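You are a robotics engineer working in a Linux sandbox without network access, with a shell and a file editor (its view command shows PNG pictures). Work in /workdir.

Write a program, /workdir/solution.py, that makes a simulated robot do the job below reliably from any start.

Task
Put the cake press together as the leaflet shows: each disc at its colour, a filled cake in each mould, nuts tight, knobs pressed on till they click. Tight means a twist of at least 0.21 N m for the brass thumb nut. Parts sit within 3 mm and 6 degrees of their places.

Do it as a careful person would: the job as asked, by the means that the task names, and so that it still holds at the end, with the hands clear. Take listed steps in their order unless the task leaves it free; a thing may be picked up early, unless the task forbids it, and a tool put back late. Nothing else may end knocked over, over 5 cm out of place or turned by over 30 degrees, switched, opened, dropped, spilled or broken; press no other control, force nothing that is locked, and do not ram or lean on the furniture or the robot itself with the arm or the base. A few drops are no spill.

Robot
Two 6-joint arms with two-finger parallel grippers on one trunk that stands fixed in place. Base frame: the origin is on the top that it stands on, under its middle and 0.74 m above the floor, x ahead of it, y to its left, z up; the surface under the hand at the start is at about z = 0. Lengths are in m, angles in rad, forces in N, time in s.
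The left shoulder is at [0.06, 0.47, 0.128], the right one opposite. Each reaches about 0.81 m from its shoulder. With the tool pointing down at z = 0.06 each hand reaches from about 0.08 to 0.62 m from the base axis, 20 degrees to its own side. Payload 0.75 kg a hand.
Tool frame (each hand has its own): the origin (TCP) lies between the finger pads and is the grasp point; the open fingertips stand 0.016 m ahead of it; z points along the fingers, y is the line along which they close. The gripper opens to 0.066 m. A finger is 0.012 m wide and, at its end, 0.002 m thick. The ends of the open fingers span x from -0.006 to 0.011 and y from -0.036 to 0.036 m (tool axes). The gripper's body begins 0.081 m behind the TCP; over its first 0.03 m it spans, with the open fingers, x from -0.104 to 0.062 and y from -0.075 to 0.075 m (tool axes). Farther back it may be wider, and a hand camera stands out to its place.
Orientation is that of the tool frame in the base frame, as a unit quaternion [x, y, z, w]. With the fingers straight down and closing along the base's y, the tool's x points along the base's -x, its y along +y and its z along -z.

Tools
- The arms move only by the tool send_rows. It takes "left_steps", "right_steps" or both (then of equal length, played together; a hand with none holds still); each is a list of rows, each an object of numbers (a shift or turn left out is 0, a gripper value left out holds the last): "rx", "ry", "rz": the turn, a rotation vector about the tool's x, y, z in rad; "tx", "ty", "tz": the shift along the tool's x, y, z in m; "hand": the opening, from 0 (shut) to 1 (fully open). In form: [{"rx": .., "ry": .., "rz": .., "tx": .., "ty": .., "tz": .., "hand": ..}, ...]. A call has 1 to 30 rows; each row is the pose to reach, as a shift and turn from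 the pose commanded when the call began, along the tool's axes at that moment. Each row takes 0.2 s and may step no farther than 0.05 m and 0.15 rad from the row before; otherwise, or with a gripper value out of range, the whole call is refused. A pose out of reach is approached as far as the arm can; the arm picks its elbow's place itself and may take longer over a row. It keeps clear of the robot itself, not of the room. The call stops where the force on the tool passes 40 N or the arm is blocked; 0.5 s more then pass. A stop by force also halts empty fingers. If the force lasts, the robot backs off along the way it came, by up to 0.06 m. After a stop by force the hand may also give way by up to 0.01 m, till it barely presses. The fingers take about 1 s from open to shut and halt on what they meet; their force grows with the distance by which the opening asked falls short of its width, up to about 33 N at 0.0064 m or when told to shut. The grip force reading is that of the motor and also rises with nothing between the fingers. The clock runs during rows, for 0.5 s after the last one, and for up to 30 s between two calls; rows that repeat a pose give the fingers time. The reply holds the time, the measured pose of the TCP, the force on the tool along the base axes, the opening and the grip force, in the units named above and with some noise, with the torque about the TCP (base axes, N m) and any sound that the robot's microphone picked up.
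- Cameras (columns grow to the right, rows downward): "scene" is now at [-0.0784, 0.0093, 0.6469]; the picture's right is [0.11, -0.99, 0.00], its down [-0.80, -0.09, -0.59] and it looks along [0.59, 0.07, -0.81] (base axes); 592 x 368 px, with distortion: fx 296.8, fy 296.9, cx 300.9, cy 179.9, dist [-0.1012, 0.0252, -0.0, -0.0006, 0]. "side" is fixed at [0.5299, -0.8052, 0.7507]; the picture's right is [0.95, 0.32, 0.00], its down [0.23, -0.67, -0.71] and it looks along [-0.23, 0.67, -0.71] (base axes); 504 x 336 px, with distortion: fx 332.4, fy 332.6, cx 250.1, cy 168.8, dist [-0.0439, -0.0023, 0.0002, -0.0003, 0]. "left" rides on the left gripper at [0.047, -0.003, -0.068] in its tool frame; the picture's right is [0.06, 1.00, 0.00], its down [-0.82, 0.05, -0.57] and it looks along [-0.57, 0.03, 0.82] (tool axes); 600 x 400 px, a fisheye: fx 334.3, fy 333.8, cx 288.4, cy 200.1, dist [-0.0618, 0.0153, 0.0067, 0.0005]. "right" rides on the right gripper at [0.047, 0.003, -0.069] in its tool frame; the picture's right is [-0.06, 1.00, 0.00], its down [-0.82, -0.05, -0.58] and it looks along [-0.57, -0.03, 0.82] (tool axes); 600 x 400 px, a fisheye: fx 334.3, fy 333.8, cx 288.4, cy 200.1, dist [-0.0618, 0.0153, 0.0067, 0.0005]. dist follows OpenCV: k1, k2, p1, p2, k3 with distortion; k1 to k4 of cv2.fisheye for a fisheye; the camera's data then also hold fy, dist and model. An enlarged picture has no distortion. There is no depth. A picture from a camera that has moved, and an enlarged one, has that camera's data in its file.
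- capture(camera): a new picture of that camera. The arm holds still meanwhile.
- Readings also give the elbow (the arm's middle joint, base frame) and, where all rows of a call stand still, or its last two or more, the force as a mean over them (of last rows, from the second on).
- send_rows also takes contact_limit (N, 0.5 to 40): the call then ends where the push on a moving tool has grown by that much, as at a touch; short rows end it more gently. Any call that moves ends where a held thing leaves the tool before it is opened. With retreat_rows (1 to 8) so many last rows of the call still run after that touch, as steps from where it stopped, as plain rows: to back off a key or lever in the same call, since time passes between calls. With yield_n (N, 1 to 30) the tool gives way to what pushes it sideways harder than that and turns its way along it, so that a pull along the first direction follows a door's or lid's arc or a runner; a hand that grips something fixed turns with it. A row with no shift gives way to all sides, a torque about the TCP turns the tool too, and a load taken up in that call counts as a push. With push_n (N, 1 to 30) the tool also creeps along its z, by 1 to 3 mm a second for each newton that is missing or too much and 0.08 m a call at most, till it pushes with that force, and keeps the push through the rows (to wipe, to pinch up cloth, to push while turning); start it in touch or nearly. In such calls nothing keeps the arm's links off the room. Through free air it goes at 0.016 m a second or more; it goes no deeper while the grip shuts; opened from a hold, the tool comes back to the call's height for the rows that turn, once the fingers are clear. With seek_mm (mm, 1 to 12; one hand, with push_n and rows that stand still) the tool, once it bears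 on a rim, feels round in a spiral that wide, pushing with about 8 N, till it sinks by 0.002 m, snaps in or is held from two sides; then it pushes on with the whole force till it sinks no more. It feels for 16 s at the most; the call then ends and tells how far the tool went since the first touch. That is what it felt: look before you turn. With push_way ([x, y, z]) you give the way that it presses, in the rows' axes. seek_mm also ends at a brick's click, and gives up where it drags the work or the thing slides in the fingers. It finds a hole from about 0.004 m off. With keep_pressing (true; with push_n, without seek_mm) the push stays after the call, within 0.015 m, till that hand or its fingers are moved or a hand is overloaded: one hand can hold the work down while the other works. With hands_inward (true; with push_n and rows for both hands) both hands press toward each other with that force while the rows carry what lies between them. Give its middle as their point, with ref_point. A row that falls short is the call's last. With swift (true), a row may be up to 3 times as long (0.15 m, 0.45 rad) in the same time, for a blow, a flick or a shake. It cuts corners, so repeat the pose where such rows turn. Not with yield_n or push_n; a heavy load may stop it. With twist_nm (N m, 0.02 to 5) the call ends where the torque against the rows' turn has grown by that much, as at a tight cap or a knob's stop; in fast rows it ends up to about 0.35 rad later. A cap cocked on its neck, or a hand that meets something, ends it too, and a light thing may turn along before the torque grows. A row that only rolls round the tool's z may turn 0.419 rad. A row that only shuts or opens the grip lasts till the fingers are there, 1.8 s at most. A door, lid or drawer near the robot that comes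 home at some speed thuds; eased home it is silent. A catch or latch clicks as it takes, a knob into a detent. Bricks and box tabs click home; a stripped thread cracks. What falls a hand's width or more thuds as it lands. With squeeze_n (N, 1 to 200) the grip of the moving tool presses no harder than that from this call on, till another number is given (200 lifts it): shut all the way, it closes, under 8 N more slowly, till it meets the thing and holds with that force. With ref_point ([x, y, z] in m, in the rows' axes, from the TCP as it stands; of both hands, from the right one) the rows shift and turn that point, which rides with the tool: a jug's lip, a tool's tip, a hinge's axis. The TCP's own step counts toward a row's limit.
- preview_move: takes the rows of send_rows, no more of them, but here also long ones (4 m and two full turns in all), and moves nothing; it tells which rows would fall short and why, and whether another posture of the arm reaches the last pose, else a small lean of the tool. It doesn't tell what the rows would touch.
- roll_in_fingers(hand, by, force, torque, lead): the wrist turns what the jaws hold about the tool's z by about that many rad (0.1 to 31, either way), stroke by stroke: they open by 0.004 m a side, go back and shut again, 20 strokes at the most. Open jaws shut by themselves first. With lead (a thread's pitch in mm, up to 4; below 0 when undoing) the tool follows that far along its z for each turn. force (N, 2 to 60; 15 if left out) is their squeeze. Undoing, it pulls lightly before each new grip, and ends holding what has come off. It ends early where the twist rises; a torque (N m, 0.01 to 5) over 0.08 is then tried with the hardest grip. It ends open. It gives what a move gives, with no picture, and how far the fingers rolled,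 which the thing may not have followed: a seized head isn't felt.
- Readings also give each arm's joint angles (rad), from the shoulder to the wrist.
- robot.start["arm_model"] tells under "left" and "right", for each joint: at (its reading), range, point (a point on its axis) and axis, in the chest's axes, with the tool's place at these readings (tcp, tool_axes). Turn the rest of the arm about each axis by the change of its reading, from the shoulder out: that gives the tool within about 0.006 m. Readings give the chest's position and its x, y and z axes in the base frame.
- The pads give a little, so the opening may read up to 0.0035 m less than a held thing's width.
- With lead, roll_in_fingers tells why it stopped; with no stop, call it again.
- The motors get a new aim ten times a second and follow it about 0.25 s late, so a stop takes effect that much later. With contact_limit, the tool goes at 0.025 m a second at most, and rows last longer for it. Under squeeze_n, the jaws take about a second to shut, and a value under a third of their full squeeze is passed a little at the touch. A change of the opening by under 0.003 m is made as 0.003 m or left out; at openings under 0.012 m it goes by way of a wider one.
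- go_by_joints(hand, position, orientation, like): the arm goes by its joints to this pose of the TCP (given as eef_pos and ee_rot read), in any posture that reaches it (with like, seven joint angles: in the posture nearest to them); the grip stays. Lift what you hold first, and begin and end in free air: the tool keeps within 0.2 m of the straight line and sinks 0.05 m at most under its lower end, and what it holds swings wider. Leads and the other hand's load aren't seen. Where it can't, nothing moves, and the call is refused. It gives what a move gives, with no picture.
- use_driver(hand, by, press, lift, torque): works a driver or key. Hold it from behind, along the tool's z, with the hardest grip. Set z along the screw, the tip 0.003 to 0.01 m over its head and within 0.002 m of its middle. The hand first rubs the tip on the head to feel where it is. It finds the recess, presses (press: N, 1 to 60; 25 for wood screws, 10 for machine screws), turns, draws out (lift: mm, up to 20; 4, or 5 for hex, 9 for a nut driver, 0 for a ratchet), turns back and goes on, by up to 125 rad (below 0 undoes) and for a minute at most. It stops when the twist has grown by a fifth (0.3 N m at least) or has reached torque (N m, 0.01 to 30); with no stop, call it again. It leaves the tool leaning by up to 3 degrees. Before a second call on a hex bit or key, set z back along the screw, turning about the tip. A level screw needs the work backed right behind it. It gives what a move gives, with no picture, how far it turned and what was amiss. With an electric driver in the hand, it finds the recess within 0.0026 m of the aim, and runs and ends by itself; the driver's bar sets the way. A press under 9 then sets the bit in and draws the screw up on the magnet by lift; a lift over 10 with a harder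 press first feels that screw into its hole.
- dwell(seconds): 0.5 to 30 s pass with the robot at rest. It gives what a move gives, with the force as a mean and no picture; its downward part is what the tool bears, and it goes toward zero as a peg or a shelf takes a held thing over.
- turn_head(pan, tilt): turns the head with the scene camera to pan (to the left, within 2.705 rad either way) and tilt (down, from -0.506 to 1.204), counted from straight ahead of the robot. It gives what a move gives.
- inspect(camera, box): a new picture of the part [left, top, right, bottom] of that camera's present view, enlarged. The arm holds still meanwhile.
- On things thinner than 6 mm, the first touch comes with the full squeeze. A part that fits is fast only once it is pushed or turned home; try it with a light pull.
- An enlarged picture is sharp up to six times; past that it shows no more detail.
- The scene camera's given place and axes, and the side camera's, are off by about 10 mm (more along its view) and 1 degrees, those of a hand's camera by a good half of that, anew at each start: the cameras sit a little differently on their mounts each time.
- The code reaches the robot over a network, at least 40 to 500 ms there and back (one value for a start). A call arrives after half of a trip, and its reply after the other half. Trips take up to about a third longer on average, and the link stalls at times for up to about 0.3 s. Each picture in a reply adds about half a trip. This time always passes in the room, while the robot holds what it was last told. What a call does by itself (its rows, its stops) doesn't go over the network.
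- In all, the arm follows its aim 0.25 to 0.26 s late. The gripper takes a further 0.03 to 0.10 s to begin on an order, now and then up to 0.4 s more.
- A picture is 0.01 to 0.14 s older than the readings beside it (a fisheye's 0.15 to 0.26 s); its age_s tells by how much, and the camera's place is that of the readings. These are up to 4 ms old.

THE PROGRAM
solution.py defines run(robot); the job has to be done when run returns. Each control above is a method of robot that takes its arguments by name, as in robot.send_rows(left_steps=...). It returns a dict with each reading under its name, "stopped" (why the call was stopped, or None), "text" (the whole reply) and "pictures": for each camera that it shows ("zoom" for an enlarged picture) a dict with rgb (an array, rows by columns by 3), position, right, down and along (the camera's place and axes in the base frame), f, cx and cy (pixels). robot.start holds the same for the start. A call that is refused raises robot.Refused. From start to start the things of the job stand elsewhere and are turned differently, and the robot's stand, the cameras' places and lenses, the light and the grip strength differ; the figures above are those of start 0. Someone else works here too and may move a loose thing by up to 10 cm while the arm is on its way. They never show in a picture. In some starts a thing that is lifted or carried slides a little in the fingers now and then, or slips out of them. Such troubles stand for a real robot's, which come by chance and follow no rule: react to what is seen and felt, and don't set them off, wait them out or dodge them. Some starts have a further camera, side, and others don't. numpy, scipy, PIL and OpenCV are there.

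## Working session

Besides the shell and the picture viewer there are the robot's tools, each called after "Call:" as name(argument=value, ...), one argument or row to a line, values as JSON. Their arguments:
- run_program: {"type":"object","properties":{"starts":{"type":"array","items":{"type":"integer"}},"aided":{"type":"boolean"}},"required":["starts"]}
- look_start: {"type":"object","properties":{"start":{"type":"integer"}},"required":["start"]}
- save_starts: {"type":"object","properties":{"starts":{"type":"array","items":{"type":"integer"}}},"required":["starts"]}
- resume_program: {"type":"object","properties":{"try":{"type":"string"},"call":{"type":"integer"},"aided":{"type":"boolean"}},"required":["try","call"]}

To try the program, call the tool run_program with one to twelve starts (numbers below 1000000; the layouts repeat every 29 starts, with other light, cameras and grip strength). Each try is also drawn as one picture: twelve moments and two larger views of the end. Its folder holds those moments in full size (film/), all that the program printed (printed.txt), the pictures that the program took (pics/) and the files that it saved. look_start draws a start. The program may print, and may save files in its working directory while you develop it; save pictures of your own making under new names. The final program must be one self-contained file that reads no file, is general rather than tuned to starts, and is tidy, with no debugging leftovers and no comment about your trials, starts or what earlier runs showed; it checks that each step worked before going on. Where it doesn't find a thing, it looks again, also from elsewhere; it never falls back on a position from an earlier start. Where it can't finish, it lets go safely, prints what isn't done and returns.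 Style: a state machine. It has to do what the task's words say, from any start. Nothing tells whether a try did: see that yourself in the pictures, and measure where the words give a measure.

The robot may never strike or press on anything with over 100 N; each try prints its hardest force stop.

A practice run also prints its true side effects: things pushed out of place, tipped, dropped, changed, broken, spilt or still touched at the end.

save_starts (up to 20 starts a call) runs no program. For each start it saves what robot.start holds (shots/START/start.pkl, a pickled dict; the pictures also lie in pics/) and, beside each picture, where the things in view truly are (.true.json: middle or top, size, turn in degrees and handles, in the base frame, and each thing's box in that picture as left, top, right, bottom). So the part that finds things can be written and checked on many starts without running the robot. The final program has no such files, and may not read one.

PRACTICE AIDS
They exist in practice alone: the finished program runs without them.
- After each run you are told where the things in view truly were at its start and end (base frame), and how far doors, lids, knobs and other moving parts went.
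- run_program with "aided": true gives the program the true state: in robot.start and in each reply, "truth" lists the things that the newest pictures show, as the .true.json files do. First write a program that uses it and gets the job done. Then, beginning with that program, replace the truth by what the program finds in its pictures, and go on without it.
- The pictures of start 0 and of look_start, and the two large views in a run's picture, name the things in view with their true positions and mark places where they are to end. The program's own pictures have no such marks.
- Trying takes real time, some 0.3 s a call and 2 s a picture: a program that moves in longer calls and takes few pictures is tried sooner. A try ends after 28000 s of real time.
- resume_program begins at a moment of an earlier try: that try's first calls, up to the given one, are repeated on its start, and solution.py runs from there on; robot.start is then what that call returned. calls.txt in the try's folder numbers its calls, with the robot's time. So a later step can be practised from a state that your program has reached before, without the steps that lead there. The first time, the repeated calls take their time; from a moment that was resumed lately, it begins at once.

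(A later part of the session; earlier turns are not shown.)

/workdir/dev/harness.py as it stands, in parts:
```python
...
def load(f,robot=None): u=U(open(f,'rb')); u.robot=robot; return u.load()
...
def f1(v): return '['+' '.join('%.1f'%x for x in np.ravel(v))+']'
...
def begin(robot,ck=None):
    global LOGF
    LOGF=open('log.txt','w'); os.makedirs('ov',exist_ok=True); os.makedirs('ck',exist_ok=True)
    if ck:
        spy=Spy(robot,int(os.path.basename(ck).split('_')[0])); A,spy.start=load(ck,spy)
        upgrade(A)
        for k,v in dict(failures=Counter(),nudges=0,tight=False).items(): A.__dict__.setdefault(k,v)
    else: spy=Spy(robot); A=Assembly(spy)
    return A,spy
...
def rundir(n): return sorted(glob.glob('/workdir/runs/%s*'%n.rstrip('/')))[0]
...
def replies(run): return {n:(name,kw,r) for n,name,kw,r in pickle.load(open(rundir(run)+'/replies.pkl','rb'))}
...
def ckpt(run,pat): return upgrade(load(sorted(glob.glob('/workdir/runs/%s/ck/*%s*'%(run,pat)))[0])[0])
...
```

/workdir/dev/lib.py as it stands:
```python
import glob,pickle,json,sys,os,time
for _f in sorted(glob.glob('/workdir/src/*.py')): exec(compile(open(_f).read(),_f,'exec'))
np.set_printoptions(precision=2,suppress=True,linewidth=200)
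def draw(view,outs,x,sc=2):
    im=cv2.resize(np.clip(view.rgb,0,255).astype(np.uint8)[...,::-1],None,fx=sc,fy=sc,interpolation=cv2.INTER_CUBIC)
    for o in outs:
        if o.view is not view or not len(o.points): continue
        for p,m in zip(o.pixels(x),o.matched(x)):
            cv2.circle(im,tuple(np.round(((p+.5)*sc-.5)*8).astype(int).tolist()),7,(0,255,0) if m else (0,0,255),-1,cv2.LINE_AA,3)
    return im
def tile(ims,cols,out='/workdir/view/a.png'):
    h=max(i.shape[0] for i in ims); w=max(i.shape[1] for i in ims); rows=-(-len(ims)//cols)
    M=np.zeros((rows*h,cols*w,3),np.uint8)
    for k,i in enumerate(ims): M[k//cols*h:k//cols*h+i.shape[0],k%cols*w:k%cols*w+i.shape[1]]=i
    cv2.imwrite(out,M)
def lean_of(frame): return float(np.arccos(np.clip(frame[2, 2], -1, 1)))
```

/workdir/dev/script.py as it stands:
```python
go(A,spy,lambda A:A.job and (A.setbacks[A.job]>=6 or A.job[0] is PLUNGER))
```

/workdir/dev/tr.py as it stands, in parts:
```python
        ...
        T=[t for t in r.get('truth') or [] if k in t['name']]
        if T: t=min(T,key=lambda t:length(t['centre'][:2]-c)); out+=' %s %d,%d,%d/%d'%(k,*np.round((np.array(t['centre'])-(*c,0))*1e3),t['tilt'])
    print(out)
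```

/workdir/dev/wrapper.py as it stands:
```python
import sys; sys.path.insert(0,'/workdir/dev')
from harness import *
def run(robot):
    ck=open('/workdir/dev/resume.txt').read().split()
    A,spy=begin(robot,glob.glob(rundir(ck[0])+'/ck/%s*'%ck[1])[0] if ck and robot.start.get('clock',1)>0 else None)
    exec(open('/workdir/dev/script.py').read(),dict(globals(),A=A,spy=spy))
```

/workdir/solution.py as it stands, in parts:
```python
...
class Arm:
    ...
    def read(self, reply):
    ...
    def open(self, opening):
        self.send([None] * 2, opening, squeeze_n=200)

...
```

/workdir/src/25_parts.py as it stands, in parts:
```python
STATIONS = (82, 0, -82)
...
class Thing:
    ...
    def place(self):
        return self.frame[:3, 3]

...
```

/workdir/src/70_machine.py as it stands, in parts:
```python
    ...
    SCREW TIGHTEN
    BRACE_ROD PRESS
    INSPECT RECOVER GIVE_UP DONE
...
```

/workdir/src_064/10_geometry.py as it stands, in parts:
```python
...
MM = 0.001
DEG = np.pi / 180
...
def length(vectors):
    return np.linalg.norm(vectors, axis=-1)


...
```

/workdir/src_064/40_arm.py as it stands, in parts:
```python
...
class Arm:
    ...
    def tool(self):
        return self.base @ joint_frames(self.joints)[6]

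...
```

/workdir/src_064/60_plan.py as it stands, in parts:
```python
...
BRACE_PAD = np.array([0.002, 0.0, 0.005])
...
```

```bash
cd /workdir/dev; python - <<'E'
s=open('harness.py').read()
s=s.replace("os.makedirs('ov',exist_ok=True); os.makedirs('ck',exist_ok=True)","""
    for d in('ov','ck'):
        t='/tmp/dev_runs/%s_%d/%s'%(os.path.basename(os.getcwd()),time.time(),d); os.makedirs(t,exist_ok=True); os.symlink(t,d)""").replace("LOGF=open('log.txt','w'); \n","LOGF=open('log.txt','w')\n")
open('harness.py','w').write(s)
E
sed -n '/^def begin/,/^def go/p' harness.py; echo "go(A,spy,lambda A:A.job and A.setbacks[A.job]>=6)" > script.py; : > resume.txt; cp wrapper.py ../solution.py; python -c "import harness"; df -h /tmp | tail -1
```

```text
def begin(robot,ck=None):
    global LOGF
    LOGF=open('log.txt','w')
    for d in('ov','ck'):
        t='/tmp/dev_runs/%s_%d/%s'%(os.path.basename(os.getcwd()),time.time(),d); os.makedirs(t,exist_ok=True); os.symlink(t,d)
    if ck:
        spy=Spy(robot,int(os.path.basename(ck).split('_')[0])); A,spy.start=load(ck,spy)
        upgrade(A)
        for k,v in dict(failures=Counter(),nudges=0,tight=False).items(): A.__dict__.setdefault(k,v)
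    else: spy=Spy(robot); A=Assembly(spy)
    return A,spy
def go(A,spy,until=lambda A:False):
/dev/vda        252G  3.3G   78G   5% /
```

Call:
run_program(
  starts=[157,158,159,160,161,162,163,164,165,166,167,168],
  aided=true,
)

```text
start 157: the program ran to its end; ended at 1943 s after 1032 calls; force stops 0; side effects: none; picture: runs/065_start157/film.png
truly, at the start (base frame, m): red pattern disc middle [0.319, 0.232, 0.007], turned 154.0 degrees; tall ring mould middle [0.252, 0.396, 0.025], turned -87.0 degrees; filled cake middle [0.266, -0.371, 0.017], turned -89.0 degrees; plunger middle [0.341, -0.241, 0.057], turned -159.0 degrees; yellow pattern disc middle [0.359, 0.123, 0.007], turned -142.0 degrees; tall ring mould middle [0.344, 0.319, 0.025], turned -95.0 degrees; filled cake middle [0.341, -0.37, 0.017], turned -19.0 degrees; plunger middle [0.402, -0.145, 0.057], turned 132.0 degrees; green pattern disc middle [0.153, 0.225, 0.007], turned 96.0 degrees; tall ring mould middle [0.372, 0.438, 0.025], turned -125.0 degrees; filled cake middle [0.416, -0.369, 0.017], turned 51.0 degrees; plunger middle [0.386, 0.022, 0.057], turned -157.0 degrees; guide bar middle [0.11, -0.01, 0.006], turned 95.0 degrees; black knob middle [-0.037, 0.095, 0.014], turned -31.0 degrees; black knob middle [0.107, 0.335, 0.014], turned 102.0 degrees; black knob middle [0.178, 0.379, 0.014], turned 52.0 degrees
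truly, at the end (base frame, m): red pattern disc middle [0.25, 0.097, 0.023], turned 153.0 degrees; tall ring mould middle [0.25, 0.014, 0.041], turned -136.0 degrees; filled cake middle [0.251, -0.066, 0.043], turned -58.0 degrees; plunger middle [0.25, 0.015, 0.113], turned -129.0 degrees; yellow pattern disc middle [0.25, 0.014, 0.023], turned -165.0 degrees; tall ring mould middle [0.25, 0.097, 0.041], turned -126.0 degrees; filled cake middle [0.251, 0.096, 0.043], turned 39.0 degrees; plunger middle [0.251, -0.067, 0.113], turned 151.0 degrees; green pattern disc middle [0.251, -0.067, 0.023], turned 103.0 degrees; tall ring mould middle [0.252, -0.066, 0.041], turned 174.0 degrees; filled cake middle [0.25, 0.014, 0.043], turned 101.0 degrees; plunger middle [0.25, 0.097, 0.113], turned -35.0 degrees; guide bar middle [0.25, 0.014, 0.108], turned -90.0 degrees; black knob middle [0.25, 0.097, 0.171], turned 170.0 degrees; black knob middle [0.251, -0.067, 0.171], turned 44.0 degrees; black knob middle [0.25, 0.015, 0.171], turned 111.0 degrees

start 158: the program ran to its end; ended at 1311 s after 470 calls; force stops 0; side effects: none; picture: runs/065_start158/film.png
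truly, at the start (base frame, m): red pattern disc middle [0.41, 0.069, 0.007], turned 155.0 degrees; tall ring mould middle [0.304, 0.312, 0.025], turned -82.0 degrees; filled cake middle [0.365, -0.332, 0.017], turned -113.0 degrees; plunger middle [0.023, -0.306, 0.057], turned -86.0 degrees; yellow pattern disc middle [0.391, 0.206, 0.007], turned 120.0 degrees; tall ring mould middle [0.385, 0.331, 0.025], turned -93.0 degrees; filled cake middle [0.434, -0.361, 0.017], turned -43.0 degrees; plunger middle [0.165, -0.267, 0.057], turned 148.0 degrees; green pattern disc middle [0.308, 0.208, 0.007], turned -80.0 degrees; tall ring mould middle [0.493, 0.327, 0.025], turned -110.0 degrees; filled cake middle [0.503, -0.391, 0.017], turned 27.0 degrees; plunger middle [0.443, -0.117, 0.057], turned 179.0 degrees; guide bar middle [0.155, -0.002, 0.006], turned 100.0 degrees; black knob middle [0.164, 0.203, 0.014], turned -173.0 degrees; black knob middle [0.22, 0.225, 0.014], turned 55.0 degrees; black knob middle [0.089, 0.306, 0.014], turned -115.0 degrees
truly, at the end (base frame, m): red pattern disc middle [0.299, 0.047, 0.023], turned -66.0 degrees; tall ring mould middle [0.304, 0.312, 0.025], turned -82.0 degrees; filled cake middle [0.365, -0.332, 0.017], turned -113.0 degrees; plunger middle [0.023, -0.306, 0.057], turned -86.0 degrees; yellow pattern disc middle [0.3, -0.035, 0.023], turned 100.0 degrees; tall ring mould middle [0.385, 0.331, 0.025], turned -93.0 degrees; filled cake middle [0.434, -0.361, 0.017], turned -43.0 degrees; plunger middle [0.165, -0.267, 0.057], turned 148.0 degrees; green pattern disc middle [0.155, 0.032, 0.019], turned -68.0 degrees; tall ring mould middle [0.493, 0.327, 0.025], turned -110.0 degrees; filled cake middle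 [0.503, -0.391, 0.017], turned 27.0 degrees; plunger middle [0.443, -0.117, 0.057], turned 179.0 degrees; guide bar middle [0.155, -0.002, 0.006], turned 100.0 degrees; black knob middle [0.164, 0.203, 0.014], turned -173.0 degrees; black knob middle [0.22, 0.225, 0.014], turned 55.0 degrees; black knob middle [0.089, 0.306, 0.014], turned -115.0 degrees
Setback in CARRY: the right arm was stopped: stopped in row 14 (right hand): the held thing left the tool; the commanded pose is now the measured one
Setback in APPROACH: the disc is not where it was
Setback in APPROACH: the disc is not where it was
Setback in CHOOSE: no disc can be taken
Setback in CHOOSE: no disc can be taken

start 159: the program ran to its end; ended at 2645 s after 1193 calls; force stops 0; side effects: none; picture: runs/065_start159/film.png
truly, at the start (base frame, m): red pattern disc middle [0.41, 0.218, 0.007], turned -55.0 degrees; tall ring mould middle [0.317, 0.428, 0.025], turned 170.0 degrees; filled cake middle [0.267, -0.314, 0.017], turned -100.0 degrees; plunger middle [0.057, -0.253, 0.057], turned -93.0 degrees; yellow pattern disc middle [0.539, 0.314, 0.007], turned -112.0 degrees; tall ring mould middle [0.395, 0.542, 0.025], turned -169.0 degrees; filled cake middle [0.341, -0.328, 0.017], turned -30.0 degrees; plunger middle [0.369, -0.207, 0.057], turned -86.0 degrees; green pattern disc middle [0.295, 0.296, 0.007], turned 110.0 degrees; tall ring mould middle [0.516, 0.398, 0.025], turned 89.0 degrees; filled cake middle [0.415, -0.342, 0.017], turned 40.0 degrees; plunger middle [0.429, -0.083, 0.057], turned 114.0 degrees; guide bar middle [0.208, 0.065, 0.006], turned -90.0 degrees; black knob middle [0.148, 0.199, 0.014], turned -115.0 degrees; black knob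 middle [0.09, 0.337, 0.014], turned -64.0 degrees; black knob middle [0.213, 0.387, 0.014], turned 172.0 degrees
truly, at the end (base frame, m): red pattern disc middle [0.3, 0.146, 0.023], turned -62.0 degrees; tall ring mould middle [0.3, 0.146, 0.041], turned 120.0 degrees; filled cake middle [0.301, 0.064, 0.043], turned -75.0 degrees; plunger middle [0.3, -0.017, 0.113], turned -124.0 degrees; yellow pattern disc middle [0.301, 0.065, 0.023], turned -82.0 degrees; tall ring mould middle [0.301, -0.017, 0.041], turned 119.0 degrees; filled cake middle [0.3, -0.017, 0.043], turned -1.0 degrees; plunger middle [0.3, 0.147, 0.113], turned -16.0 degrees; green pattern disc middle [0.301, -0.017, 0.023], turned 60.0 degrees; tall ring mould middle [0.3, 0.065, 0.041], turned 40.0 degrees; filled cake middle [0.3, 0.146, 0.043], turned -98.0 degrees; plunger middle [0.3, 0.064, 0.113], turned 165.0 degrees; guide bar middle [0.299, 0.064, 0.108], turned -90.0 degrees; black knob middle [0.3, 0.064, 0.171], turned -95.0 degrees; black knob middle [0.3, -0.017, 0.171], turned -92.0 degrees; black knob middle [0.3, 0.147, 0.171], turned 171.0 degrees

start 160: the program ran to its end; ended at 2588 s after 1141 calls; force stops 0; side effects: none; picture: runs/065_start160/film.png
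truly, at the start (base frame, m): red pattern disc middle [0.397, 0.206, 0.007], turned -142.0 degrees; tall ring mould middle [0.296, 0.283, 0.025], turned 134.0 degrees; filled cake middle [0.304, -0.491, 0.017], turned -59.0 degrees; plunger middle [0.597, -0.302, 0.057], turned 1.0 degrees; yellow pattern disc middle [0.418, 0.063, 0.007], turned -30.0 degrees; tall ring mould middle [0.394, 0.307, 0.025], turned -103.0 degrees; filled cake middle [0.369, -0.452, 0.017], turned 11.0 degrees; plunger middle [0.422, -0.155, 0.057], turned -99.0 degrees; green pattern disc middle [0.302, 0.19, 0.007], turned -47.0 degrees; tall ring mould middle [0.538, 0.287, 0.025], turned -115.0 degrees; filled cake middle [0.433, -0.414, 0.017], turned 81.0 degrees; plunger middle [0.358, -0.29, 0.057], turned -79.0 degrees; guide bar middle [0.14, -0.006, 0.006], turned -99.0 degrees; black knob middle [0.046, 0.157, 0.014], turned 156.0 degrees; black knob middle [0.104, 0.291, 0.014], turned 22.0 degrees; black knob middle [0.183, 0.341, 0.014], turned -34.0 degrees
truly, at the end (base frame, m): red pattern disc middle [0.3, 0.047, 0.023], turned -155.0 degrees; tall ring mould middle [0.301, -0.035, 0.041], turned 115.0 degrees; filled cake middle [0.3, -0.117, 0.043], turned 11.0 degrees; plunger middle [0.301, -0.116, 0.113], turned -29.0 degrees; yellow pattern disc middle [0.3, -0.035, 0.023], turned -36.0 degrees; tall ring mould middle [0.3, -0.117, 0.041], turned -153.0 degrees; filled cake middle [0.3, 0.047, 0.043], turned 64.0 degrees; plunger middle [0.3, 0.048, 0.113], turned -67.0 degrees; green pattern disc middle [0.3, -0.117, 0.023], turned -124.0 degrees; tall ring mould middle [0.3, 0.048, 0.041], turned -155.0 degrees; filled cake middle [0.301, -0.035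, 0.043], turned 129.0 degrees; plunger middle [0.301, -0.035, 0.113], turned -48.0 degrees; guide bar middle [0.3, -0.035, 0.108], turned -90.0 degrees; black knob middle [0.3, 0.048, 0.171], turned -163.0 degrees; black knob middle [0.301, -0.116, 0.171], turned -27.0 degrees; black knob middle [0.301, -0.035, 0.171], turned -95.0 degrees
Setback in APPROACH: the mould is not where it was

start 161: the program ran to its end; ended at 2190 s after 1128 calls; force stops 0; side effects: none; picture: runs/065_start161/film.png
truly, at the start (base frame, m): red pattern disc middle [0.21, 0.137, 0.007], turned 95.0 degrees; tall ring mould middle [0.184, 0.347, 0.025], turned 32.0 degrees; filled cake middle [0.281, -0.485, 0.017], turned -80.0 degrees; plunger middle [0.382, -0.168, 0.057], turned -143.0 degrees; yellow pattern disc middle [0.334, 0.193, 0.007], turned -120.0 degrees; tall ring mould middle [0.281, 0.327, 0.025], turned -145.0 degrees; filled cake middle [0.355, -0.473, 0.017], turned -10.0 degrees; plunger middle [0.345, 0.06, 0.057], turned -113.0 degrees; green pattern disc middle [0.238, 0.225, 0.007], turned 49.0 degrees; tall ring mould middle [0.451, 0.294, 0.025], turned 140.0 degrees; filled cake middle [0.429, -0.46, 0.017], turned 60.0 degrees; plunger middle [0.076, -0.326, 0.057], turned -172.0 degrees; guide bar middle [0.152, -0.075, 0.006], turned -94.0 degrees; black knob middle [0.048, 0.095, 0.014], turned 132.0 degrees; black knob middle [0.026, 0.176, 0.014], turned 38.0 degrees; black knob middle [0.064, 0.276, 0.014], turned -96.0 degrees
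truly, at the end (base frame, m): red pattern disc middle [0.25, -0.004, 0.023], turned 146.0 degrees; tall ring mould middle [0.25, -0.167, 0.041], turned -57.0 degrees; filled cake middle [0.252, -0.167, 0.043], turned -11.0 degrees; plunger middle [0.251, -0.003, 0.113], turned -111.0 degrees; yellow pattern disc middle [0.25, -0.084, 0.023], turned -149.0 degrees; tall ring mould middle [0.25, -0.003, 0.041], turned 174.0 degrees; filled cake middle [0.25, -0.084, 0.043], turned 55.0 degrees; plunger middle [0.25, -0.167, 0.113], turned -147.0 degrees; green pattern disc middle [0.25, -0.167, 0.023], turned -174.0 degrees; tall ring mould middle [0.25, -0.085, 0.041], turned 90.0 degrees; filled cake middle [0.251, -0.004, 0.043], turned 125.0 degrees; plunger middle [0.25, -0.085, 0.113], turned 154.0 degrees; guide bar middle [0.25, -0.086, 0.108], turned -90.0 degrees; black knob middle [0.25, -0.085, 0.171], turned 63.0 degrees; black knob middle [0.25, -0.167, 0.171], turned -2.0 degrees; black knob middle [0.251, -0.003, 0.171], turned 20.0 degrees

start 162: the program ran to its end; ended at 2113 s after 1052 calls; force stops 0; side effects: none; picture: runs/065_start162/film.png
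truly, at the start (base frame, m): red pattern disc middle [0.38, 0.146, 0.007], turned -67.0 degrees; tall ring mould middle [0.266, 0.316, 0.025], turned -127.0 degrees; filled cake middle [0.234, -0.44, 0.017], turned -106.0 degrees; plunger middle [0.207, -0.295, 0.057], turned 84.0 degrees; yellow pattern disc middle [0.531, 0.187, 0.007], turned -109.0 degrees; tall ring mould middle [0.343, 0.45, 0.025], turned 55.0 degrees; filled cake middle [0.306, -0.46, 0.017], turned -36.0 degrees; plunger middle [0.411, -0.275, 0.057], turned 7.0 degrees; green pattern disc middle [0.266, 0.202, 0.007], turned 152.0 degrees; tall ring mould middle [0.454, 0.316, 0.025], turned 168.0 degrees; filled cake middle [0.378, -0.48, 0.017], turned 34.0 degrees; plunger middle [0.384, -0.188, 0.057], turned -170.0 degrees; guide bar middle [0.207, -0.028, 0.006], turned -90.0 degrees; black knob middle [0.109, 0.13, 0.014], turned 129.0 degrees; black knob middle [0.166, 0.195, 0.014], turned -5.0 degrees; black knob middle [0.155, 0.283, 0.014], turned 112.0 degrees
truly, at the end (base frame, m): red pattern disc middle [0.3, 0.047, 0.023], turned -96.0 degrees; tall ring mould middle [0.3, -0.035, 0.041], turned 65.0 degrees; filled cake middle [0.301, -0.035, 0.043], turned -49.0 degrees; plunger middle [0.3, -0.034, 0.113], turned 94.0 degrees; yellow pattern disc middle [0.3, -0.035, 0.023], turned -148.0 degrees; tall ring mould middle [0.3, -0.117, 0.041], turned -48.0 degrees; filled cake middle [0.3, 0.048, 0.043], turned 32.0 degrees; plunger middle [0.3, 0.048, 0.113], turned 49.0 degrees; green pattern disc middle [0.3, -0.116, 0.023], turned 86.0 degrees; tall ring mould middle [0.299, 0.047, 0.041], turned 129.0 degrees; filled cake middle [0.3, -0.117, 0.043], turned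 90.0 degrees; plunger middle [0.3, -0.116, 0.113], turned -150.0 degrees; guide bar middle [0.299, -0.035, 0.108], turned -90.0 degrees; black knob middle [0.3, -0.116, 0.171], turned 139.0 degrees; black knob middle [0.3, 0.048, 0.171], turned 15.0 degrees; black knob middle [0.3, -0.034, 0.171], turned 71.0 degrees
Setback in APPROACH: the nut is not where it was

start 163: the program ran to its end; ended at 2283 s after 1183 calls; force stops 0; side effects: none; picture: runs/065_start163/film.png
truly, at the start (base frame, m): red pattern disc middle [0.312, 0.222, 0.007], turned -96.0 degrees; tall ring mould middle [0.301, 0.393, 0.025], turned 167.0 degrees; filled cake middle [0.221, -0.429, 0.017], turned -89.0 degrees; plunger middle [0.1, -0.339, 0.057], turned -52.0 degrees; yellow pattern disc middle [0.388, 0.109, 0.007], turned -4.0 degrees; tall ring mould middle [0.299, 0.311, 0.025], turned -90.0 degrees; filled cake middle [0.296, -0.428, 0.017], turned -19.0 degrees; plunger middle [0.387, -0.12, 0.057], turned -82.0 degrees; green pattern disc middle [0.205, 0.221, 0.007], turned -114.0 degrees; tall ring mould middle [0.417, 0.362, 0.025], turned -93.0 degrees; filled cake middle [0.371, -0.426, 0.017], turned 51.0 degrees; plunger middle [0.35, -0.271, 0.057], turned 155.0 degrees; guide bar middle [0.123, -0.009, 0.006], turned -96.0 degrees; black knob middle [-0.012, 0.124, 0.014], turned -41.0 degrees; black knob middle [0.185, 0.298, 0.014], turned 180.0 degrees; black knob middle [-0.061, 0.243, 0.014], turned -8.0 degrees
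truly, at the end (base frame, m): red pattern disc middle [0.251, 0.047, 0.023], turned -92.0 degrees; tall ring mould middle [0.25, -0.034, 0.041], turned 117.0 degrees; filled cake middle [0.251, -0.115, 0.043], turned -39.0 degrees; plunger middle [0.252, -0.116, 0.113], turned -43.0 degrees; yellow pattern disc middle [0.25, -0.035, 0.023], turned -25.0 degrees; tall ring mould middle [0.251, 0.046, 0.041], turned -121.0 degrees; filled cake middle [0.252, 0.046, 0.043], turned 49.0 degrees; plunger middle [0.251, 0.046, 0.113], turned -63.0 degrees; green pattern disc middle [0.25, -0.116, 0.023], turned -119.0 degrees; tall ring mould middle [0.251, -0.116, 0.041], turned 166.0 degrees; filled cake middle [0.25, -0.035, 0.043], turned 109.0 degrees; plunger middle [0.25, -0.035, 0.113], turned -166.0 degrees; guide bar middle [0.251, -0.035, 0.108], turned -90.0 degrees; black knob middle [0.252, -0.116, 0.171], turned -37.0 degrees; black knob middle [0.25, -0.035, 0.171], turned 127.0 degrees; black knob middle [0.251, 0.046, 0.171], turned 89.0 degrees
Setback in APPROACH: the plunger is not where it was
Setback in APPROACH: the plunger is not where it was
Setback in APPROACH: the plunger is not where it was
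Setback in APPROACH: the plunger is not where it was
Setback in CARRY: the right arm was stopped: stopped in row 13 (right hand): the held thing left the tool; the commanded pose is now the measured one

start 164: the program ran to its end; ended at 2286 s after 1101 calls; force stops 0; side effects: none; picture: runs/065_start164/film.png
truly, at the start (base frame, m): red pattern disc middle [0.415, 0.21, 0.007], turned 40.0 degrees; tall ring mould middle [0.277, 0.383, 0.025], turned 21.0 degrees; filled cake middle [0.232, -0.46, 0.017], turned -88.0 degrees; plunger middle [0.43, -0.041, 0.057], turned -138.0 degrees; yellow pattern disc middle [0.408, 0.077, 0.007], turned 127.0 degrees; tall ring mould middle [0.272, 0.292, 0.025], turned -106.0 degrees; filled cake middle [0.307, -0.457, 0.017], turned -18.0 degrees; plunger middle [0.11, -0.327, 0.057], turned -1.0 degrees; green pattern disc middle [0.328, 0.2, 0.007], turned -146.0 degrees; tall ring mould middle [0.449, 0.315, 0.025], turned -38.0 degrees; filled cake middle [0.382, -0.454, 0.017], turned 52.0 degrees; plunger middle [0.407, -0.217, 0.057], turned 179.0 degrees; guide bar middle [0.097, 0.05, 0.006], turned -84.0 degrees; black knob middle [0.211, 0.215, 0.014], turned 90.0 degrees; black knob middle [0.07, 0.262, 0.014], turned -163.0 degrees; black knob middle [0.155, 0.271, 0.014], turned 167.0 degrees
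truly, at the end (base frame, m): red pattern disc middle [0.3, 0.048, 0.023], turned 30.0 degrees; tall ring mould middle [0.3, -0.118, 0.041], turned -52.0 degrees; filled cake middle [0.3, -0.117, 0.043], turned -29.0 degrees; plunger middle [0.3, -0.117, 0.113], turned -131.0 degrees; tall ring mould middle [0.3, 0.048, 0.041], turned -125.0 degrees; filled cake middle [0.3, -0.035, 0.043], turned 43.0 degrees; plunger middle [0.3, -0.035, 0.113], turned -10.0 degrees; green pattern disc middle [0.3, -0.117, 0.023], turned 159.0 degrees; tall ring mould middle [0.3, -0.035, 0.041], turned -78.0 degrees; filled cake middle [0.3, 0.048, 0.043], turned 132.0 degrees; plunger middle [0.301, 0.048, 0.113], turned -160.0 degrees; guide bar middle [0.3, -0.035, 0.108], turned 90.0 degrees; black knob middle [0.3, -0.117, 0.171], turned 41.0 degrees; black knob middle [0.301, 0.048, 0.171], turned -124.0 degrees; black knob middle [0.3, -0.035, 0.171], turned 120.0 degrees; brass thumb nut middle [0.3, 0.103, 0.123], turned 59.0 degrees
Setback in GRASP: the left arm was stopped: stopped in row 7 (left hand): the held thing left the tool; the commanded pose is now the measured one

start 165: the program ran to its end; ended at 2119 s after 1010 calls; force stops 0; side effects: none; picture: runs/065_start165/film.png
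truly, at the start (base frame, m): red pattern disc middle [0.388, 0.285, 0.007], turned 10.0 degrees; tall ring mould middle [0.359, 0.514, 0.025], turned 132.0 degrees; filled cake middle [0.274, -0.336, 0.017], turned -101.0 degrees; plunger middle [0.565, -0.296, 0.057], turned 50.0 degrees; yellow pattern disc middle [0.425, 0.186, 0.007], turned -19.0 degrees; tall ring mould middle [0.367, 0.373, 0.025], turned -88.0 degrees; filled cake middle [0.347, -0.35, 0.017], turned -31.0 degrees; plunger middle [0.217, -0.188, 0.057], turned -67.0 degrees; green pattern disc middle [0.282, 0.297, 0.007], turned 77.0 degrees; tall ring mould middle [0.638, 0.388, 0.025], turned 5.0 degrees; filled cake middle [0.421, -0.365, 0.017], turned 39.0 degrees; plunger middle [0.557, -0.201, 0.057], turned 108.0 degrees; guide bar middle [0.422, -0.037, 0.006], turned -89.0 degrees; black knob middle [0.211, 0.298, 0.014], turned -121.0 degrees; black knob middle [0.13, 0.288, 0.014], turned -79.0 degrees; black knob middle [0.227, 0.445, 0.014], turned -85.0 degrees
truly, at the end (base frame, m): red pattern disc middle [0.3, 0.147, 0.023], turned -9.0 degrees; tall ring mould middle [0.3, 0.147, 0.041], turned 66.0 degrees; filled cake middle [0.3, 0.147, 0.043], turned 110.0 degrees; plunger middle [0.301, 0.064, 0.113], turned 135.0 degrees; yellow pattern disc middle [0.301, 0.065, 0.023], turned -38.0 degrees; tall ring mould middle [0.3, 0.065, 0.041], turned -128.0 degrees; filled cake middle [0.301, 0.065, 0.043], turned 16.0 degrees; plunger middle [0.301, 0.146, 0.113], turned -15.0 degrees; green pattern disc middle [0.3, -0.017, 0.023], turned 26.0 degrees; tall ring mould middle [0.3, -0.017, 0.041], turned -24.0 degrees; filled cake middle [0.3, -0.018, 0.043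], turned 99.0 degrees; plunger middle [0.3, -0.017, 0.113], turned 167.0 degrees; guide bar middle [0.301, 0.066, 0.108], turned -90.0 degrees; black knob middle [0.3, -0.017, 0.171], turned -131.0 degrees; black knob middle [0.301, 0.064, 0.171], turned -60.0 degrees; black knob middle [0.301, 0.146, 0.171], turned -105.0 degrees

start 166: the program ran to its end; ended at 2298 s after 1187 calls; force stops 0; side effects: none; picture: runs/065_start166/film.png
truly, at the start (base frame, m): red pattern disc middle [0.281, 0.292, 0.007], turned -97.0 degrees; tall ring mould middle [0.169, 0.365, 0.025], turned -61.0 degrees; filled cake middle [0.293, -0.527, 0.017], turned -73.0 degrees; plunger middle [0.034, -0.312, 0.057], turned 112.0 degrees; yellow pattern disc middle [0.371, 0.236, 0.007], turned -31.0 degrees; tall ring mould middle [0.444, 0.385, 0.025], turned 166.0 degrees; filled cake middle [0.364, -0.505, 0.017], turned -3.0 degrees; plunger middle [0.451, -0.165, 0.057], turned -90.0 degrees; green pattern disc middle [0.351, 0.129, 0.007], turned -103.0 degrees; tall ring mould middle [0.53, 0.281, 0.025], turned 140.0 degrees; filled cake middle [0.436, -0.483, 0.017], turned 67.0 degrees; plunger middle [0.44, -0.028, 0.057], turned 180.0 degrees; guide bar middle [0.148, -0.06, 0.006], turned -70.0 degrees; black knob middle [0.246, 0.127, 0.014], turned -76.0 degrees; black knob middle [0.183, 0.135, 0.014], turned -126.0 degrees; black knob middle [0.039, 0.215, 0.014], turned -112.0 degrees
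truly, at the end (base frame, m): red pattern disc middle [0.3, -0.004, 0.023], turned -109.0 degrees; tall ring mould middle [0.301, -0.166, 0.041], turned -102.0 degrees; filled cake middle [0.3, -0.085, 0.043], turned -7.0 degrees; plunger middle [0.301, -0.085, 0.113], turned 72.0 degrees; yellow pattern disc middle [0.301, -0.086, 0.023], turned -63.0 degrees; tall ring mould middle [0.301, -0.085, 0.041], turned 95.0 degrees; filled cake middle [0.301, -0.168, 0.043], turned 55.0 degrees; plunger middle [0.3, -0.003, 0.113], turned -70.0 degrees; green pattern disc middle [0.301, -0.167, 0.023], turned 94.0 degrees; tall ring mould middle [0.3, -0.003, 0.041], turned 99.0 degrees; filled cake middle [0.3, -0.004, 0.043], turned 125.0 degrees; plunger middle [0.301, -0.166, 0.113], turned -1.0 degrees; guide bar middle [0.3, -0.085, 0.108], turned -90.0 degrees; black knob middle [0.301, -0.166, 0.171], turned -17.0 degrees; black knob middle [0.3, -0.003, 0.171], turned -165.0 degrees; black knob middle [0.301, -0.085, 0.171], turned -140.0 degrees

start 167: the program ran to its end; ended at 2051 s after 1031 calls; force stops 0; side effects: none; picture: runs/065_start167/film.png
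truly, at the start (base frame, m): red pattern disc middle [0.404, 0.202, 0.007], turned -111.0 degrees; tall ring mould middle [0.337, 0.393, 0.025], turned 175.0 degrees; filled cake middle [0.278, -0.442, 0.017], turned -63.0 degrees; plunger middle [0.403, 0.072, 0.057], turned -32.0 degrees; yellow pattern disc middle [0.454, 0.303, 0.007], turned 58.0 degrees; tall ring mould middle [0.355, 0.295, 0.025], turned -117.0 degrees; filled cake middle [0.345, -0.408, 0.017], turned 7.0 degrees; plunger middle [0.398, -0.24, 0.057], turned -41.0 degrees; green pattern disc middle [0.234, 0.177, 0.007], turned -167.0 degrees; tall ring mould middle [0.499, 0.395, 0.025], turned -131.0 degrees; filled cake middle [0.411, -0.374, 0.017], turned 77.0 degrees; plunger middle [0.408, -0.076, 0.057], turned -82.0 degrees; guide bar middle [0.195, -0.044, 0.006], turned -86.0 degrees; black knob middle [0.117, 0.035, 0.014], turned -5.0 degrees; black knob middle [0.092, 0.214, 0.014], turned 130.0 degrees; black knob middle [0.313, 0.186, 0.014], turned 70.0 degrees
truly, at the end (base frame, m): red pattern disc middle [0.301, 0.047, 0.023], turned 20.0 degrees; tall ring mould middle [0.301, -0.117, 0.041], turned 84.0 degrees; filled cake middle [0.3, -0.035, 0.043], turned -18.0 degrees; plunger middle [0.3, 0.048, 0.113], turned -44.0 degrees; yellow pattern disc middle [0.3, -0.035, 0.023], turned 19.0 degrees; tall ring mould middle [0.3, 0.047, 0.041], turned -146.0 degrees; filled cake middle [0.301, 0.048, 0.043], turned 60.0 degrees; plunger middle [0.3, -0.034, 0.113], turned -13.0 degrees; green pattern disc middle [0.3, -0.116, 0.023], turned -166.0 degrees; tall ring mould middle [0.301, -0.035, 0.041], turned -71.0 degrees; filled cake middle [0.3, -0.116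, 0.043], turned 126.0 degrees; plunger middle [0.301, -0.116, 0.113], turned -74.0 degrees; guide bar middle [0.299, -0.036, 0.108], turned -90.0 degrees; black knob middle [0.3, -0.034, 0.171], turned -16.0 degrees; black knob middle [0.3, 0.048, 0.171], turned 160.0 degrees; black knob middle [0.301, -0.116, 0.171], turned 0.0 degrees
Setback in APPROACH: the disc is not where it was

start 168: the program ran to its end; ended at 1988 s after 1099 calls; force stops 0; side effects: none; picture: runs/065_start168/film.png
truly, at the start (base frame, m): red pattern disc middle [0.324, 0.206, 0.007], turned 163.0 degrees; tall ring mould middle [0.222, 0.417, 0.025], turned -89.0 degrees; filled cake middle [0.215, -0.351, 0.017], turned -91.0 degrees; plunger middle [0.133, -0.228, 0.057], turned 43.0 degrees; yellow pattern disc middle [0.406, 0.21, 0.007], turned -162.0 degrees; tall ring mould middle [0.374, 0.306, 0.025], turned -76.0 degrees; filled cake middle [0.29, -0.353, 0.017], turned -21.0 degrees; plunger middle [0.233, -0.226, 0.057], turned -109.0 degrees; green pattern disc middle [0.288, 0.309, 0.007], turned -126.0 degrees; tall ring mould middle [0.528, 0.316, 0.025], turned 23.0 degrees; filled cake middle [0.365, -0.354, 0.017], turned 49.0 degrees; plunger middle [0.419, -0.235, 0.057], turned -20.0 degrees; guide bar middle [0.377, -0.025, 0.006], turned -99.0 degrees; black knob middle [0.112, 0.215, 0.014], turned 42.0 degrees; black knob middle [0.059, 0.304, 0.014], turned -89.0 degrees; black knob middle [0.187, 0.354, 0.014], turned -87.0 degrees
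truly, at the end (base frame, m): red pattern disc middle [0.25, 0.096, 0.023], turned 125.0 degrees; tall ring mould middle [0.25, 0.096, 0.041], turned -128.0 degrees; filled cake middle [0.251, 0.015, 0.043], turned -58.0 degrees; plunger middle [0.25, 0.015, 0.113], turned 35.0 degrees; yellow pattern disc middle [0.25, 0.015, 0.023], turned 167.0 degrees; tall ring mould middle [0.251, -0.066, 0.041], turned -116.0 degrees; filled cake middle [0.253, -0.065, 0.043], turned 27.0 degrees; plunger middle [0.251, -0.066, 0.113], turned -102.0 degrees; green pattern disc middle [0.251, -0.067, 0.023], turned -145.0 degrees; tall ring mould middle [0.25, 0.015, 0.041], turned -28.0 degrees; filled cake middle [0.25, 0.097, 0.043], turned 104.0 degrees; plunger middle [0.25, 0.097, 0.113], turned 53.0 degrees; guide bar middle [0.25, 0.014, 0.108], turned -90.0 degrees; black knob middle [0.25, 0.097, 0.171], turned 102.0 degrees; black knob middle [0.251, -0.066, 0.171], turned -109.0 degrees; black knob middle [0.25, 0.015, 0.171], turned -36.0 degrees
```

```bash
cd /workdir/dev; python cd2.py 065_start168 065_start163 065_start161 065_start157 065_start166 | cut -c1-170; python sum.py 065_start158 | cut -c1-260 | tail -22
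```

```text
065_start157 plate err [-0.5 0.0] yaw 0.4 mrad
  n1 seen [0.8 -0.9] true 0,0 (mould 0,-1 disc 0,0) | plunger 0,0 | bar 0,0 | end 1,-1 (mould 0,0)
  n1 seen [0.7 -0.3] true 0,-1 (mould 0,-1 disc 1,-1) | plunger 0,-1 | bar 0,-1 | end 0,-1 (mould 0,-1)
  n1 seen [-0.2 0.4] true 0,-1 (mould 0,-1 disc 0,-1) | plunger 0,0 | bar 0,0 | end 1,1 (mould 2,1)
065_start161 plate err [-0.4 0.2] yaw 0.4 mrad
  n1 seen [-0.2 0.6] true -1,0 (mould -1,-1 disc -1,0) | plunger -1,0 | bar -1,0 | end 1,-1 (mould 0,0)
  n1 seen [0.1 0.1] true 0,0 (mould 0,1 disc 0,1) | plunger 0,1 | bar 0,1 | end 0,1 (mould 0,0)
  n1 seen [-0.0 0.9] true 0,0 (mould 1,0 disc 0,0) | plunger 0,0 | bar 0,0 | end 2,0 (mould 0,0)
065_start163 plate err [-0.6 0.0] yaw -0.1 mrad
  n1 seen [1.2 -0.0] true 1,0 (mould 1,0 disc 1,1) | plunger 1,0 | bar 1,0 | end 2,-1 (mould 1,-1)
  n1 seen [-0.8 -1.3] true 0,0 (mould 0,0 disc -1,1) | plunger 0,0 | bar 0,0 | end 0,0 (mould 0,1)
  n1 seen [-0.8 1.1] true 0,0 (mould 0,-1 disc -1,0) | plunger 0,0 | bar 0,0 | end 1,2 (mould 1,1)
065_start166 plate err [-0.6 0.3] yaw 0.5 mrad
  n1 seen [0.4 -0.3] true 0,-1 (mould 0,-2 disc 0,-1) | plunger 0,-1 | bar 0,-1 | end 0,-1 (mould 0,0)
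  n1 seen [-0.7 0.1] true -1,-1 (mould 1,0 disc 0,-1) | plunger 0,0 | bar 0,0 | end 0,0 (mould 1,0)
  n1 seen [0.5 -1.1] true 0,-1 (mould 1,-1 disc 0,0) | plunger 1,-1 | bar 1,-1 | end 1,-1 (mould 1,1)
065_start168 plate err [-0.5 0.0] yaw 0.3 mrad
  n1 seen [0.3 -0.6] true 0,0 (mould 1,0 disc 0,-1) | plunger 0,0 | bar 0,0 | end 0,0 (mould 0,-1)
  n1 seen [0.3 0.6] true 0,0 (mould 1,0 disc 0,-1) | plunger 0,0 | bar 0,0 | end 1,0 (mould 0,0)
  n2 seen [0.3 1.4] true 1,0 (mould 0,0 disc 1,0) | plunger 1,0 | bar 1,0 | end 3,2 (mould 1,1)
065_start158 CLEAR_VIEW#0 SURVEY#3
#67 disc 0 l l0 c3.0: w=50.0 t=208 [-0.1 -0.1 0.0] tilt 0.0 TRUE [-0.4 -0.0 0.0] tilt 0
#95 disc 1 l l0 c1.0: w=50.0 t=256 [0.4 -0.3 0.1] tilt 0.0 TRUE [0.6 -0.0 0.0] tilt 0
#122 disc 2 l RELAY l0 c7.5: w=50.3 t=304 [-0.3 -1.1 -0.0] tilt 0.0 TRUE [0.0 -1.0 0.0] tilt 0
#146 disc 2 r l0 c3.1: w=50.0 #167LEFT
   !! CARRY: the right arm was stopped: stopped in row 14 (right hand): the held thing left the tool;  SURVEY#169
#210 disc 2 l RELAY l51 c19.7: ov74:part0.13 ov75:best0.10 ov76:best0.07 ov77:best0.36 ov78:best0.19 ov79:best0.45 ov80:best0.21 ov81:best0.23 ov82:best0.44 ov83:best0.17 ov84:best0.20 ov85:best0.19
   !! APPROACH: the disc is not where it was SURVEY#219
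#278 disc 2 r RELAY l50 c18.4: ov87:part0.11 ov88:best0.30 ov89:best0.16 ov90:best0.26 ov91:best0.15 ov92:best0.16 ov93:best0.15 ov94:best0.22 ov96:best0.27 ov99:best0.19
   !! APPROACH: the disc is not where it was SURVEY#285
   !! CHOOSE: no disc can be taken
#344 CHOOSE SURVEY#346
   !! CHOOSE: no disc can be taken
#405 CHOOSE SURVEY#407
#466 disc 2 r l12 c3.3: ov100:part0.33
```

```bash
cd /workdir/dev; cat > kt.py <<'E'
"""kt.py RUN index: truth changes of cake / plunger / mould through the knob job"""
from harness import *
run=sys.argv[1]; i=int(sys.argv[2]); d=rundir(run); R=replies(run); A=ckpt(run,'END'); px=round(A.bench.plate.place[0]/.05)*.05; py=round((A.bench.plate.place[1]-.015)/.05)*.05+.015
c=np.array([px,py+STATIONS[i]*MM]); st={int(os.path.basename(f)[:4]):os.path.basename(f)[5:-4] for f in sorted(glob.glob(d+'/ck/*'))}
n0=min(n for n in st if st[n]=='BRACE_ROD' and load(glob.glob(d+'/ck/%04d_BRACE*'%n)[0])[0].job[1]==i); B=load(glob.glob(d+'/ck/%04d_BRACE*'%n0)[0])[0]; ba=B.transfer.brace.arm
print('brace',ba.hand,'heading %.0f'%(np.arctan2(*B.transfer.brace.tool[1::-1,2])/DEG)); last=None; state=''; off=None
for n in range(n0,max(R)):
    state=st.get(n-1,state)
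    if state in('CHOOSE','APPROACH','INSPECT') and n>n0+5: break
    r=R[n][2]; o=[]
    for name in('cake','plunger','mould','disc'):
        T=[t for t in r.get('truth') or [] if name in t['name'] and length(t['centre'][:2]-c)<0.02]
        o.append('%d,%d,%d/%d'%(*np.round((T[0]['centre'][:2]-c)*1e3),round(T[0]['centre'][2]*1e3),T[0]['tilt']) if T else '-')
    ba.read(r); p=(ba.tool@np.r_[BRACE_PAD,1])[:3]-(*c,0); near=length(p[:2])<0.01
    if (o!=last and o[0]!='-') or (near and state in('BRACE_ROD','PRESS')):
        print(n,state[:6],'|',' '.join(o),'| pad',f1(p*1e3) if near else '',r.get('heard') or '')
    if o[0]!='-': last=o
E
python kt.py 065_start168 2; python kt.py 065_start161 2;
```

```text
brace left heading -25
1038  | 1,0,43/0 0,0,113/0 0,-1,41/0 1,0,23/0 | pad  
1047 BRACE_ | 1,0,43/0 0,0,113/0 0,-1,41/0 1,0,23/0 | pad [0.5 -0.5 128.4] 
1048 BRACE_ | 1,0,43/0 0,0,113/0 0,-1,41/0 1,0,23/0 | pad [0.3 0.0 127.8] 
1049 BRACE_ | 1,0,43/0 0,0,113/0 0,-1,41/0 1,0,23/0 | pad [0.4 0.2 127.9] 
1050 BRACE_ | 1,0,43/0 0,0,113/0 0,-1,41/0 1,0,23/0 | pad [-0.1 0.4 126.5] 
1051 BRACE_ | 1,0,43/0 0,0,113/0 0,-1,41/0 1,0,23/0 | pad [-0.1 0.9 123.9] 
1052 BRACE_ | 1,0,43/0 0,0,113/0 0,-1,41/0 1,0,23/0 | pad [-0.3 0.6 123.9] 
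1053 BRACE_ | 1,0,43/0 0,1,113/1 1,0,41/0 1,0,23/0 | pad [-0.4 0.5 123.7] 
brace left heading -25
1066  | 0,0,43/0 0,0,113/0 1,0,41/0 0,0,23/0 | pad  
1075 BRACE_ | 0,0,43/0 0,0,113/0 1,0,41/0 0,0,23/0 | pad [-0.4 0.5 127.2] 
1076 BRACE_ | 0,0,43/0 0,0,113/0 1,0,41/0 0,0,23/0 | pad [-0.4 0.7 124.2] 
1077 BRACE_ | 0,0,43/0 0,0,113/0 1,0,41/0 0,0,23/0 | pad [-0.6 0.6 124.1] 
1078 BRACE_ | 0,0,43/0 -1,0,113/0 0,0,41/0 0,0,23/0 | pad [-1.2 -0.3 124.2] Traceback (most recent call last):
  File "/workdir/dev/kt.py", line 14, in <module>
    ba.read(r); p=(ba.tool@np.r_[BRACE_PAD,1])[:3]-(*c,0); near=length(p[:2])<0.01
    ~~~~~~~^^^
  File "/workdir/src/40_arm.py", line 175, in read
    matrix = Rotation.from_quat(reply[self.hand + "_ee_rot"]).as_matrix()
                                ~~~~~^^^^^^^^^^^^^^^^^^^^^^^
KeyError: 'left_ee_rot'
Traceback (most recent call last):
  File "/workdir/dev/kt.py", line 14, in <module>
    ba.read(r); p=(ba.tool@np.r_[BRACE_PAD,1])[:3]-(*c,0); near=length(p[:2])<0.01
    ~~~~~~~^^^
  File "/workdir/src/40_arm.py", line 175, in read
    matrix = Rotation.from_quat(reply[self.hand + "_ee_rot"]).as_matrix()
                                ~~~~~^^^^^^^^^^^^^^^^^^^^^^^
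KeyError: 'left_ee_rot'
```

```bash
cd /workdir/dev; sed -i "s/    ba.read(r); p=/    'clock' in r and 'left_ee_rot' in r and ba.read(r); p=/; s/(near and state in('BRACE_ROD','PRESS'))/(near and state in('PRESS',) and o[0]=='-')/" kt.py; python kt.py 065_start168 2 | cut -c1-120; python kt.py 065_start161 2| cut -c1-120; python kt.py 065_start163 2| cut -c1-120;
```

```text
brace left heading -25
1038  | 1,0,43/0 0,0,113/0 0,-1,41/0 1,0,23/0 | pad  
1053 BRACE_ | 1,0,43/0 0,1,113/1 1,0,41/0 1,0,23/0 | pad [-0.4 0.5 123.7] 
1059 CARRY | 2,1,43/0 0,0,113/1 1,0,41/0 1,0,23/0 | pad [-0.3 0.4 123.7] 
1072 PRESS | 2,2,43/0 0,0,113/1 1,0,41/0 1,0,23/0 | pad [-0.5 0.2 123.7] 
1074 PRESS | 3,2,43/0 0,0,113/2 1,0,41/0 1,0,23/0 | pad [-0.5 0.1 123.5] 
1075 PRESS | 3,2,43/0 0,0,113/2 1,1,41/0 1,0,23/0 | pad [-0.6 0.0 123.4] snap
1079 RELEAS | 3,2,43/0 1,1,113/0 1,1,41/0 1,0,23/0 | pad [-4.9 -2.5 123.3] 
brace left heading -25
1066  | 0,0,43/0 0,0,113/0 1,0,41/0 0,0,23/0 | pad  
1078 BRACE_ | 0,0,43/0 -1,0,113/0 0,0,41/0 0,0,23/0 | pad [-1.2 -0.3 124.2] 
1079 CARRY | 1,0,43/0 -1,0,113/0 0,0,41/0 0,0,23/0 | pad [-1.2 -0.3 124.2] 
1093 LOWER | 1,0,43/0 -1,0,113/1 0,0,41/0 0,0,23/0 | pad [-1.3 -0.5 124.1] 
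1103 PRESS | 1,1,43/0 -1,0,113/1 0,0,41/0 0,0,23/0 | pad [-1.4 -0.6 123.8] 
1104 PRESS | 1,1,43/0 -1,0,112/1 0,0,41/0 0,0,23/0 | pad [-1.4 -0.6 123.7] snap
1105 PRESS | 2,0,43/0 -1,0,113/1 0,0,41/0 0,0,23/0 | pad [-1.4 -0.6 123.9] 
1108 RELEAS | 2,0,43/0 0,0,113/0 0,0,41/0 0,0,23/0 | pad [-5.2 -2.7 124.0] 
brace left heading -25
1119  | 0,0,43/0 0,0,113/0 0,-1,41/0 -1,0,23/0 | pad  
1132 BRACE_ | 0,0,43/0 1,1,113/1 1,1,41/0 0,0,23/0 | pad [-0.9 0.8 123.8] 
1138 CARRY | 0,1,43/0 1,1,113/1 1,1,41/0 0,0,23/0 | pad [-1.3 0.1 123.7] 
1141 CARRY | 0,1,43/0 1,0,113/1 1,1,41/0 0,0,23/0 | pad [-1.4 -0.0 123.7] 
1143 ALIGN | 0,1,43/0 1,0,113/1 1,1,41/0 0,1,23/0 | pad [-1.4 -0.1 123.7] 
1145 LOWER | 1,1,43/0 1,0,113/1 1,1,41/0 0,1,23/0 | pad [-1.4 -0.1 123.7] 
1147 RELEAS | 1,1,43/0 0,0,113/1 1,1,41/0 0,1,23/0 | pad [-1.3 -0.1 123.8] 
1149 PRESS | 1,2,43/0 1,0,113/1 1,1,41/0 0,1,23/0 | pad [-1.3 -0.0 123.8] 
1156 PRESS | 1,2,43/0 1,0,113/2 1,1,41/0 0,1,23/0 | pad [-1.4 -0.2 123.6] 
1157 PRESS | 1,2,43/0 0,0,113/2 1,1,41/0 0,1,23/0 | pad [-1.4 -0.2 123.5] 
1159 PRESS | 1,2,43/0 1,0,113/2 1,1,41/0 0,1,23/0 | pad [-1.5 -0.3 123.4] snap
1163 RELEAS | 1,2,43/0 2,1,113/0 1,1,41/0 0,1,23/0 | pad [-4.5 -0.9 123.5] 
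```

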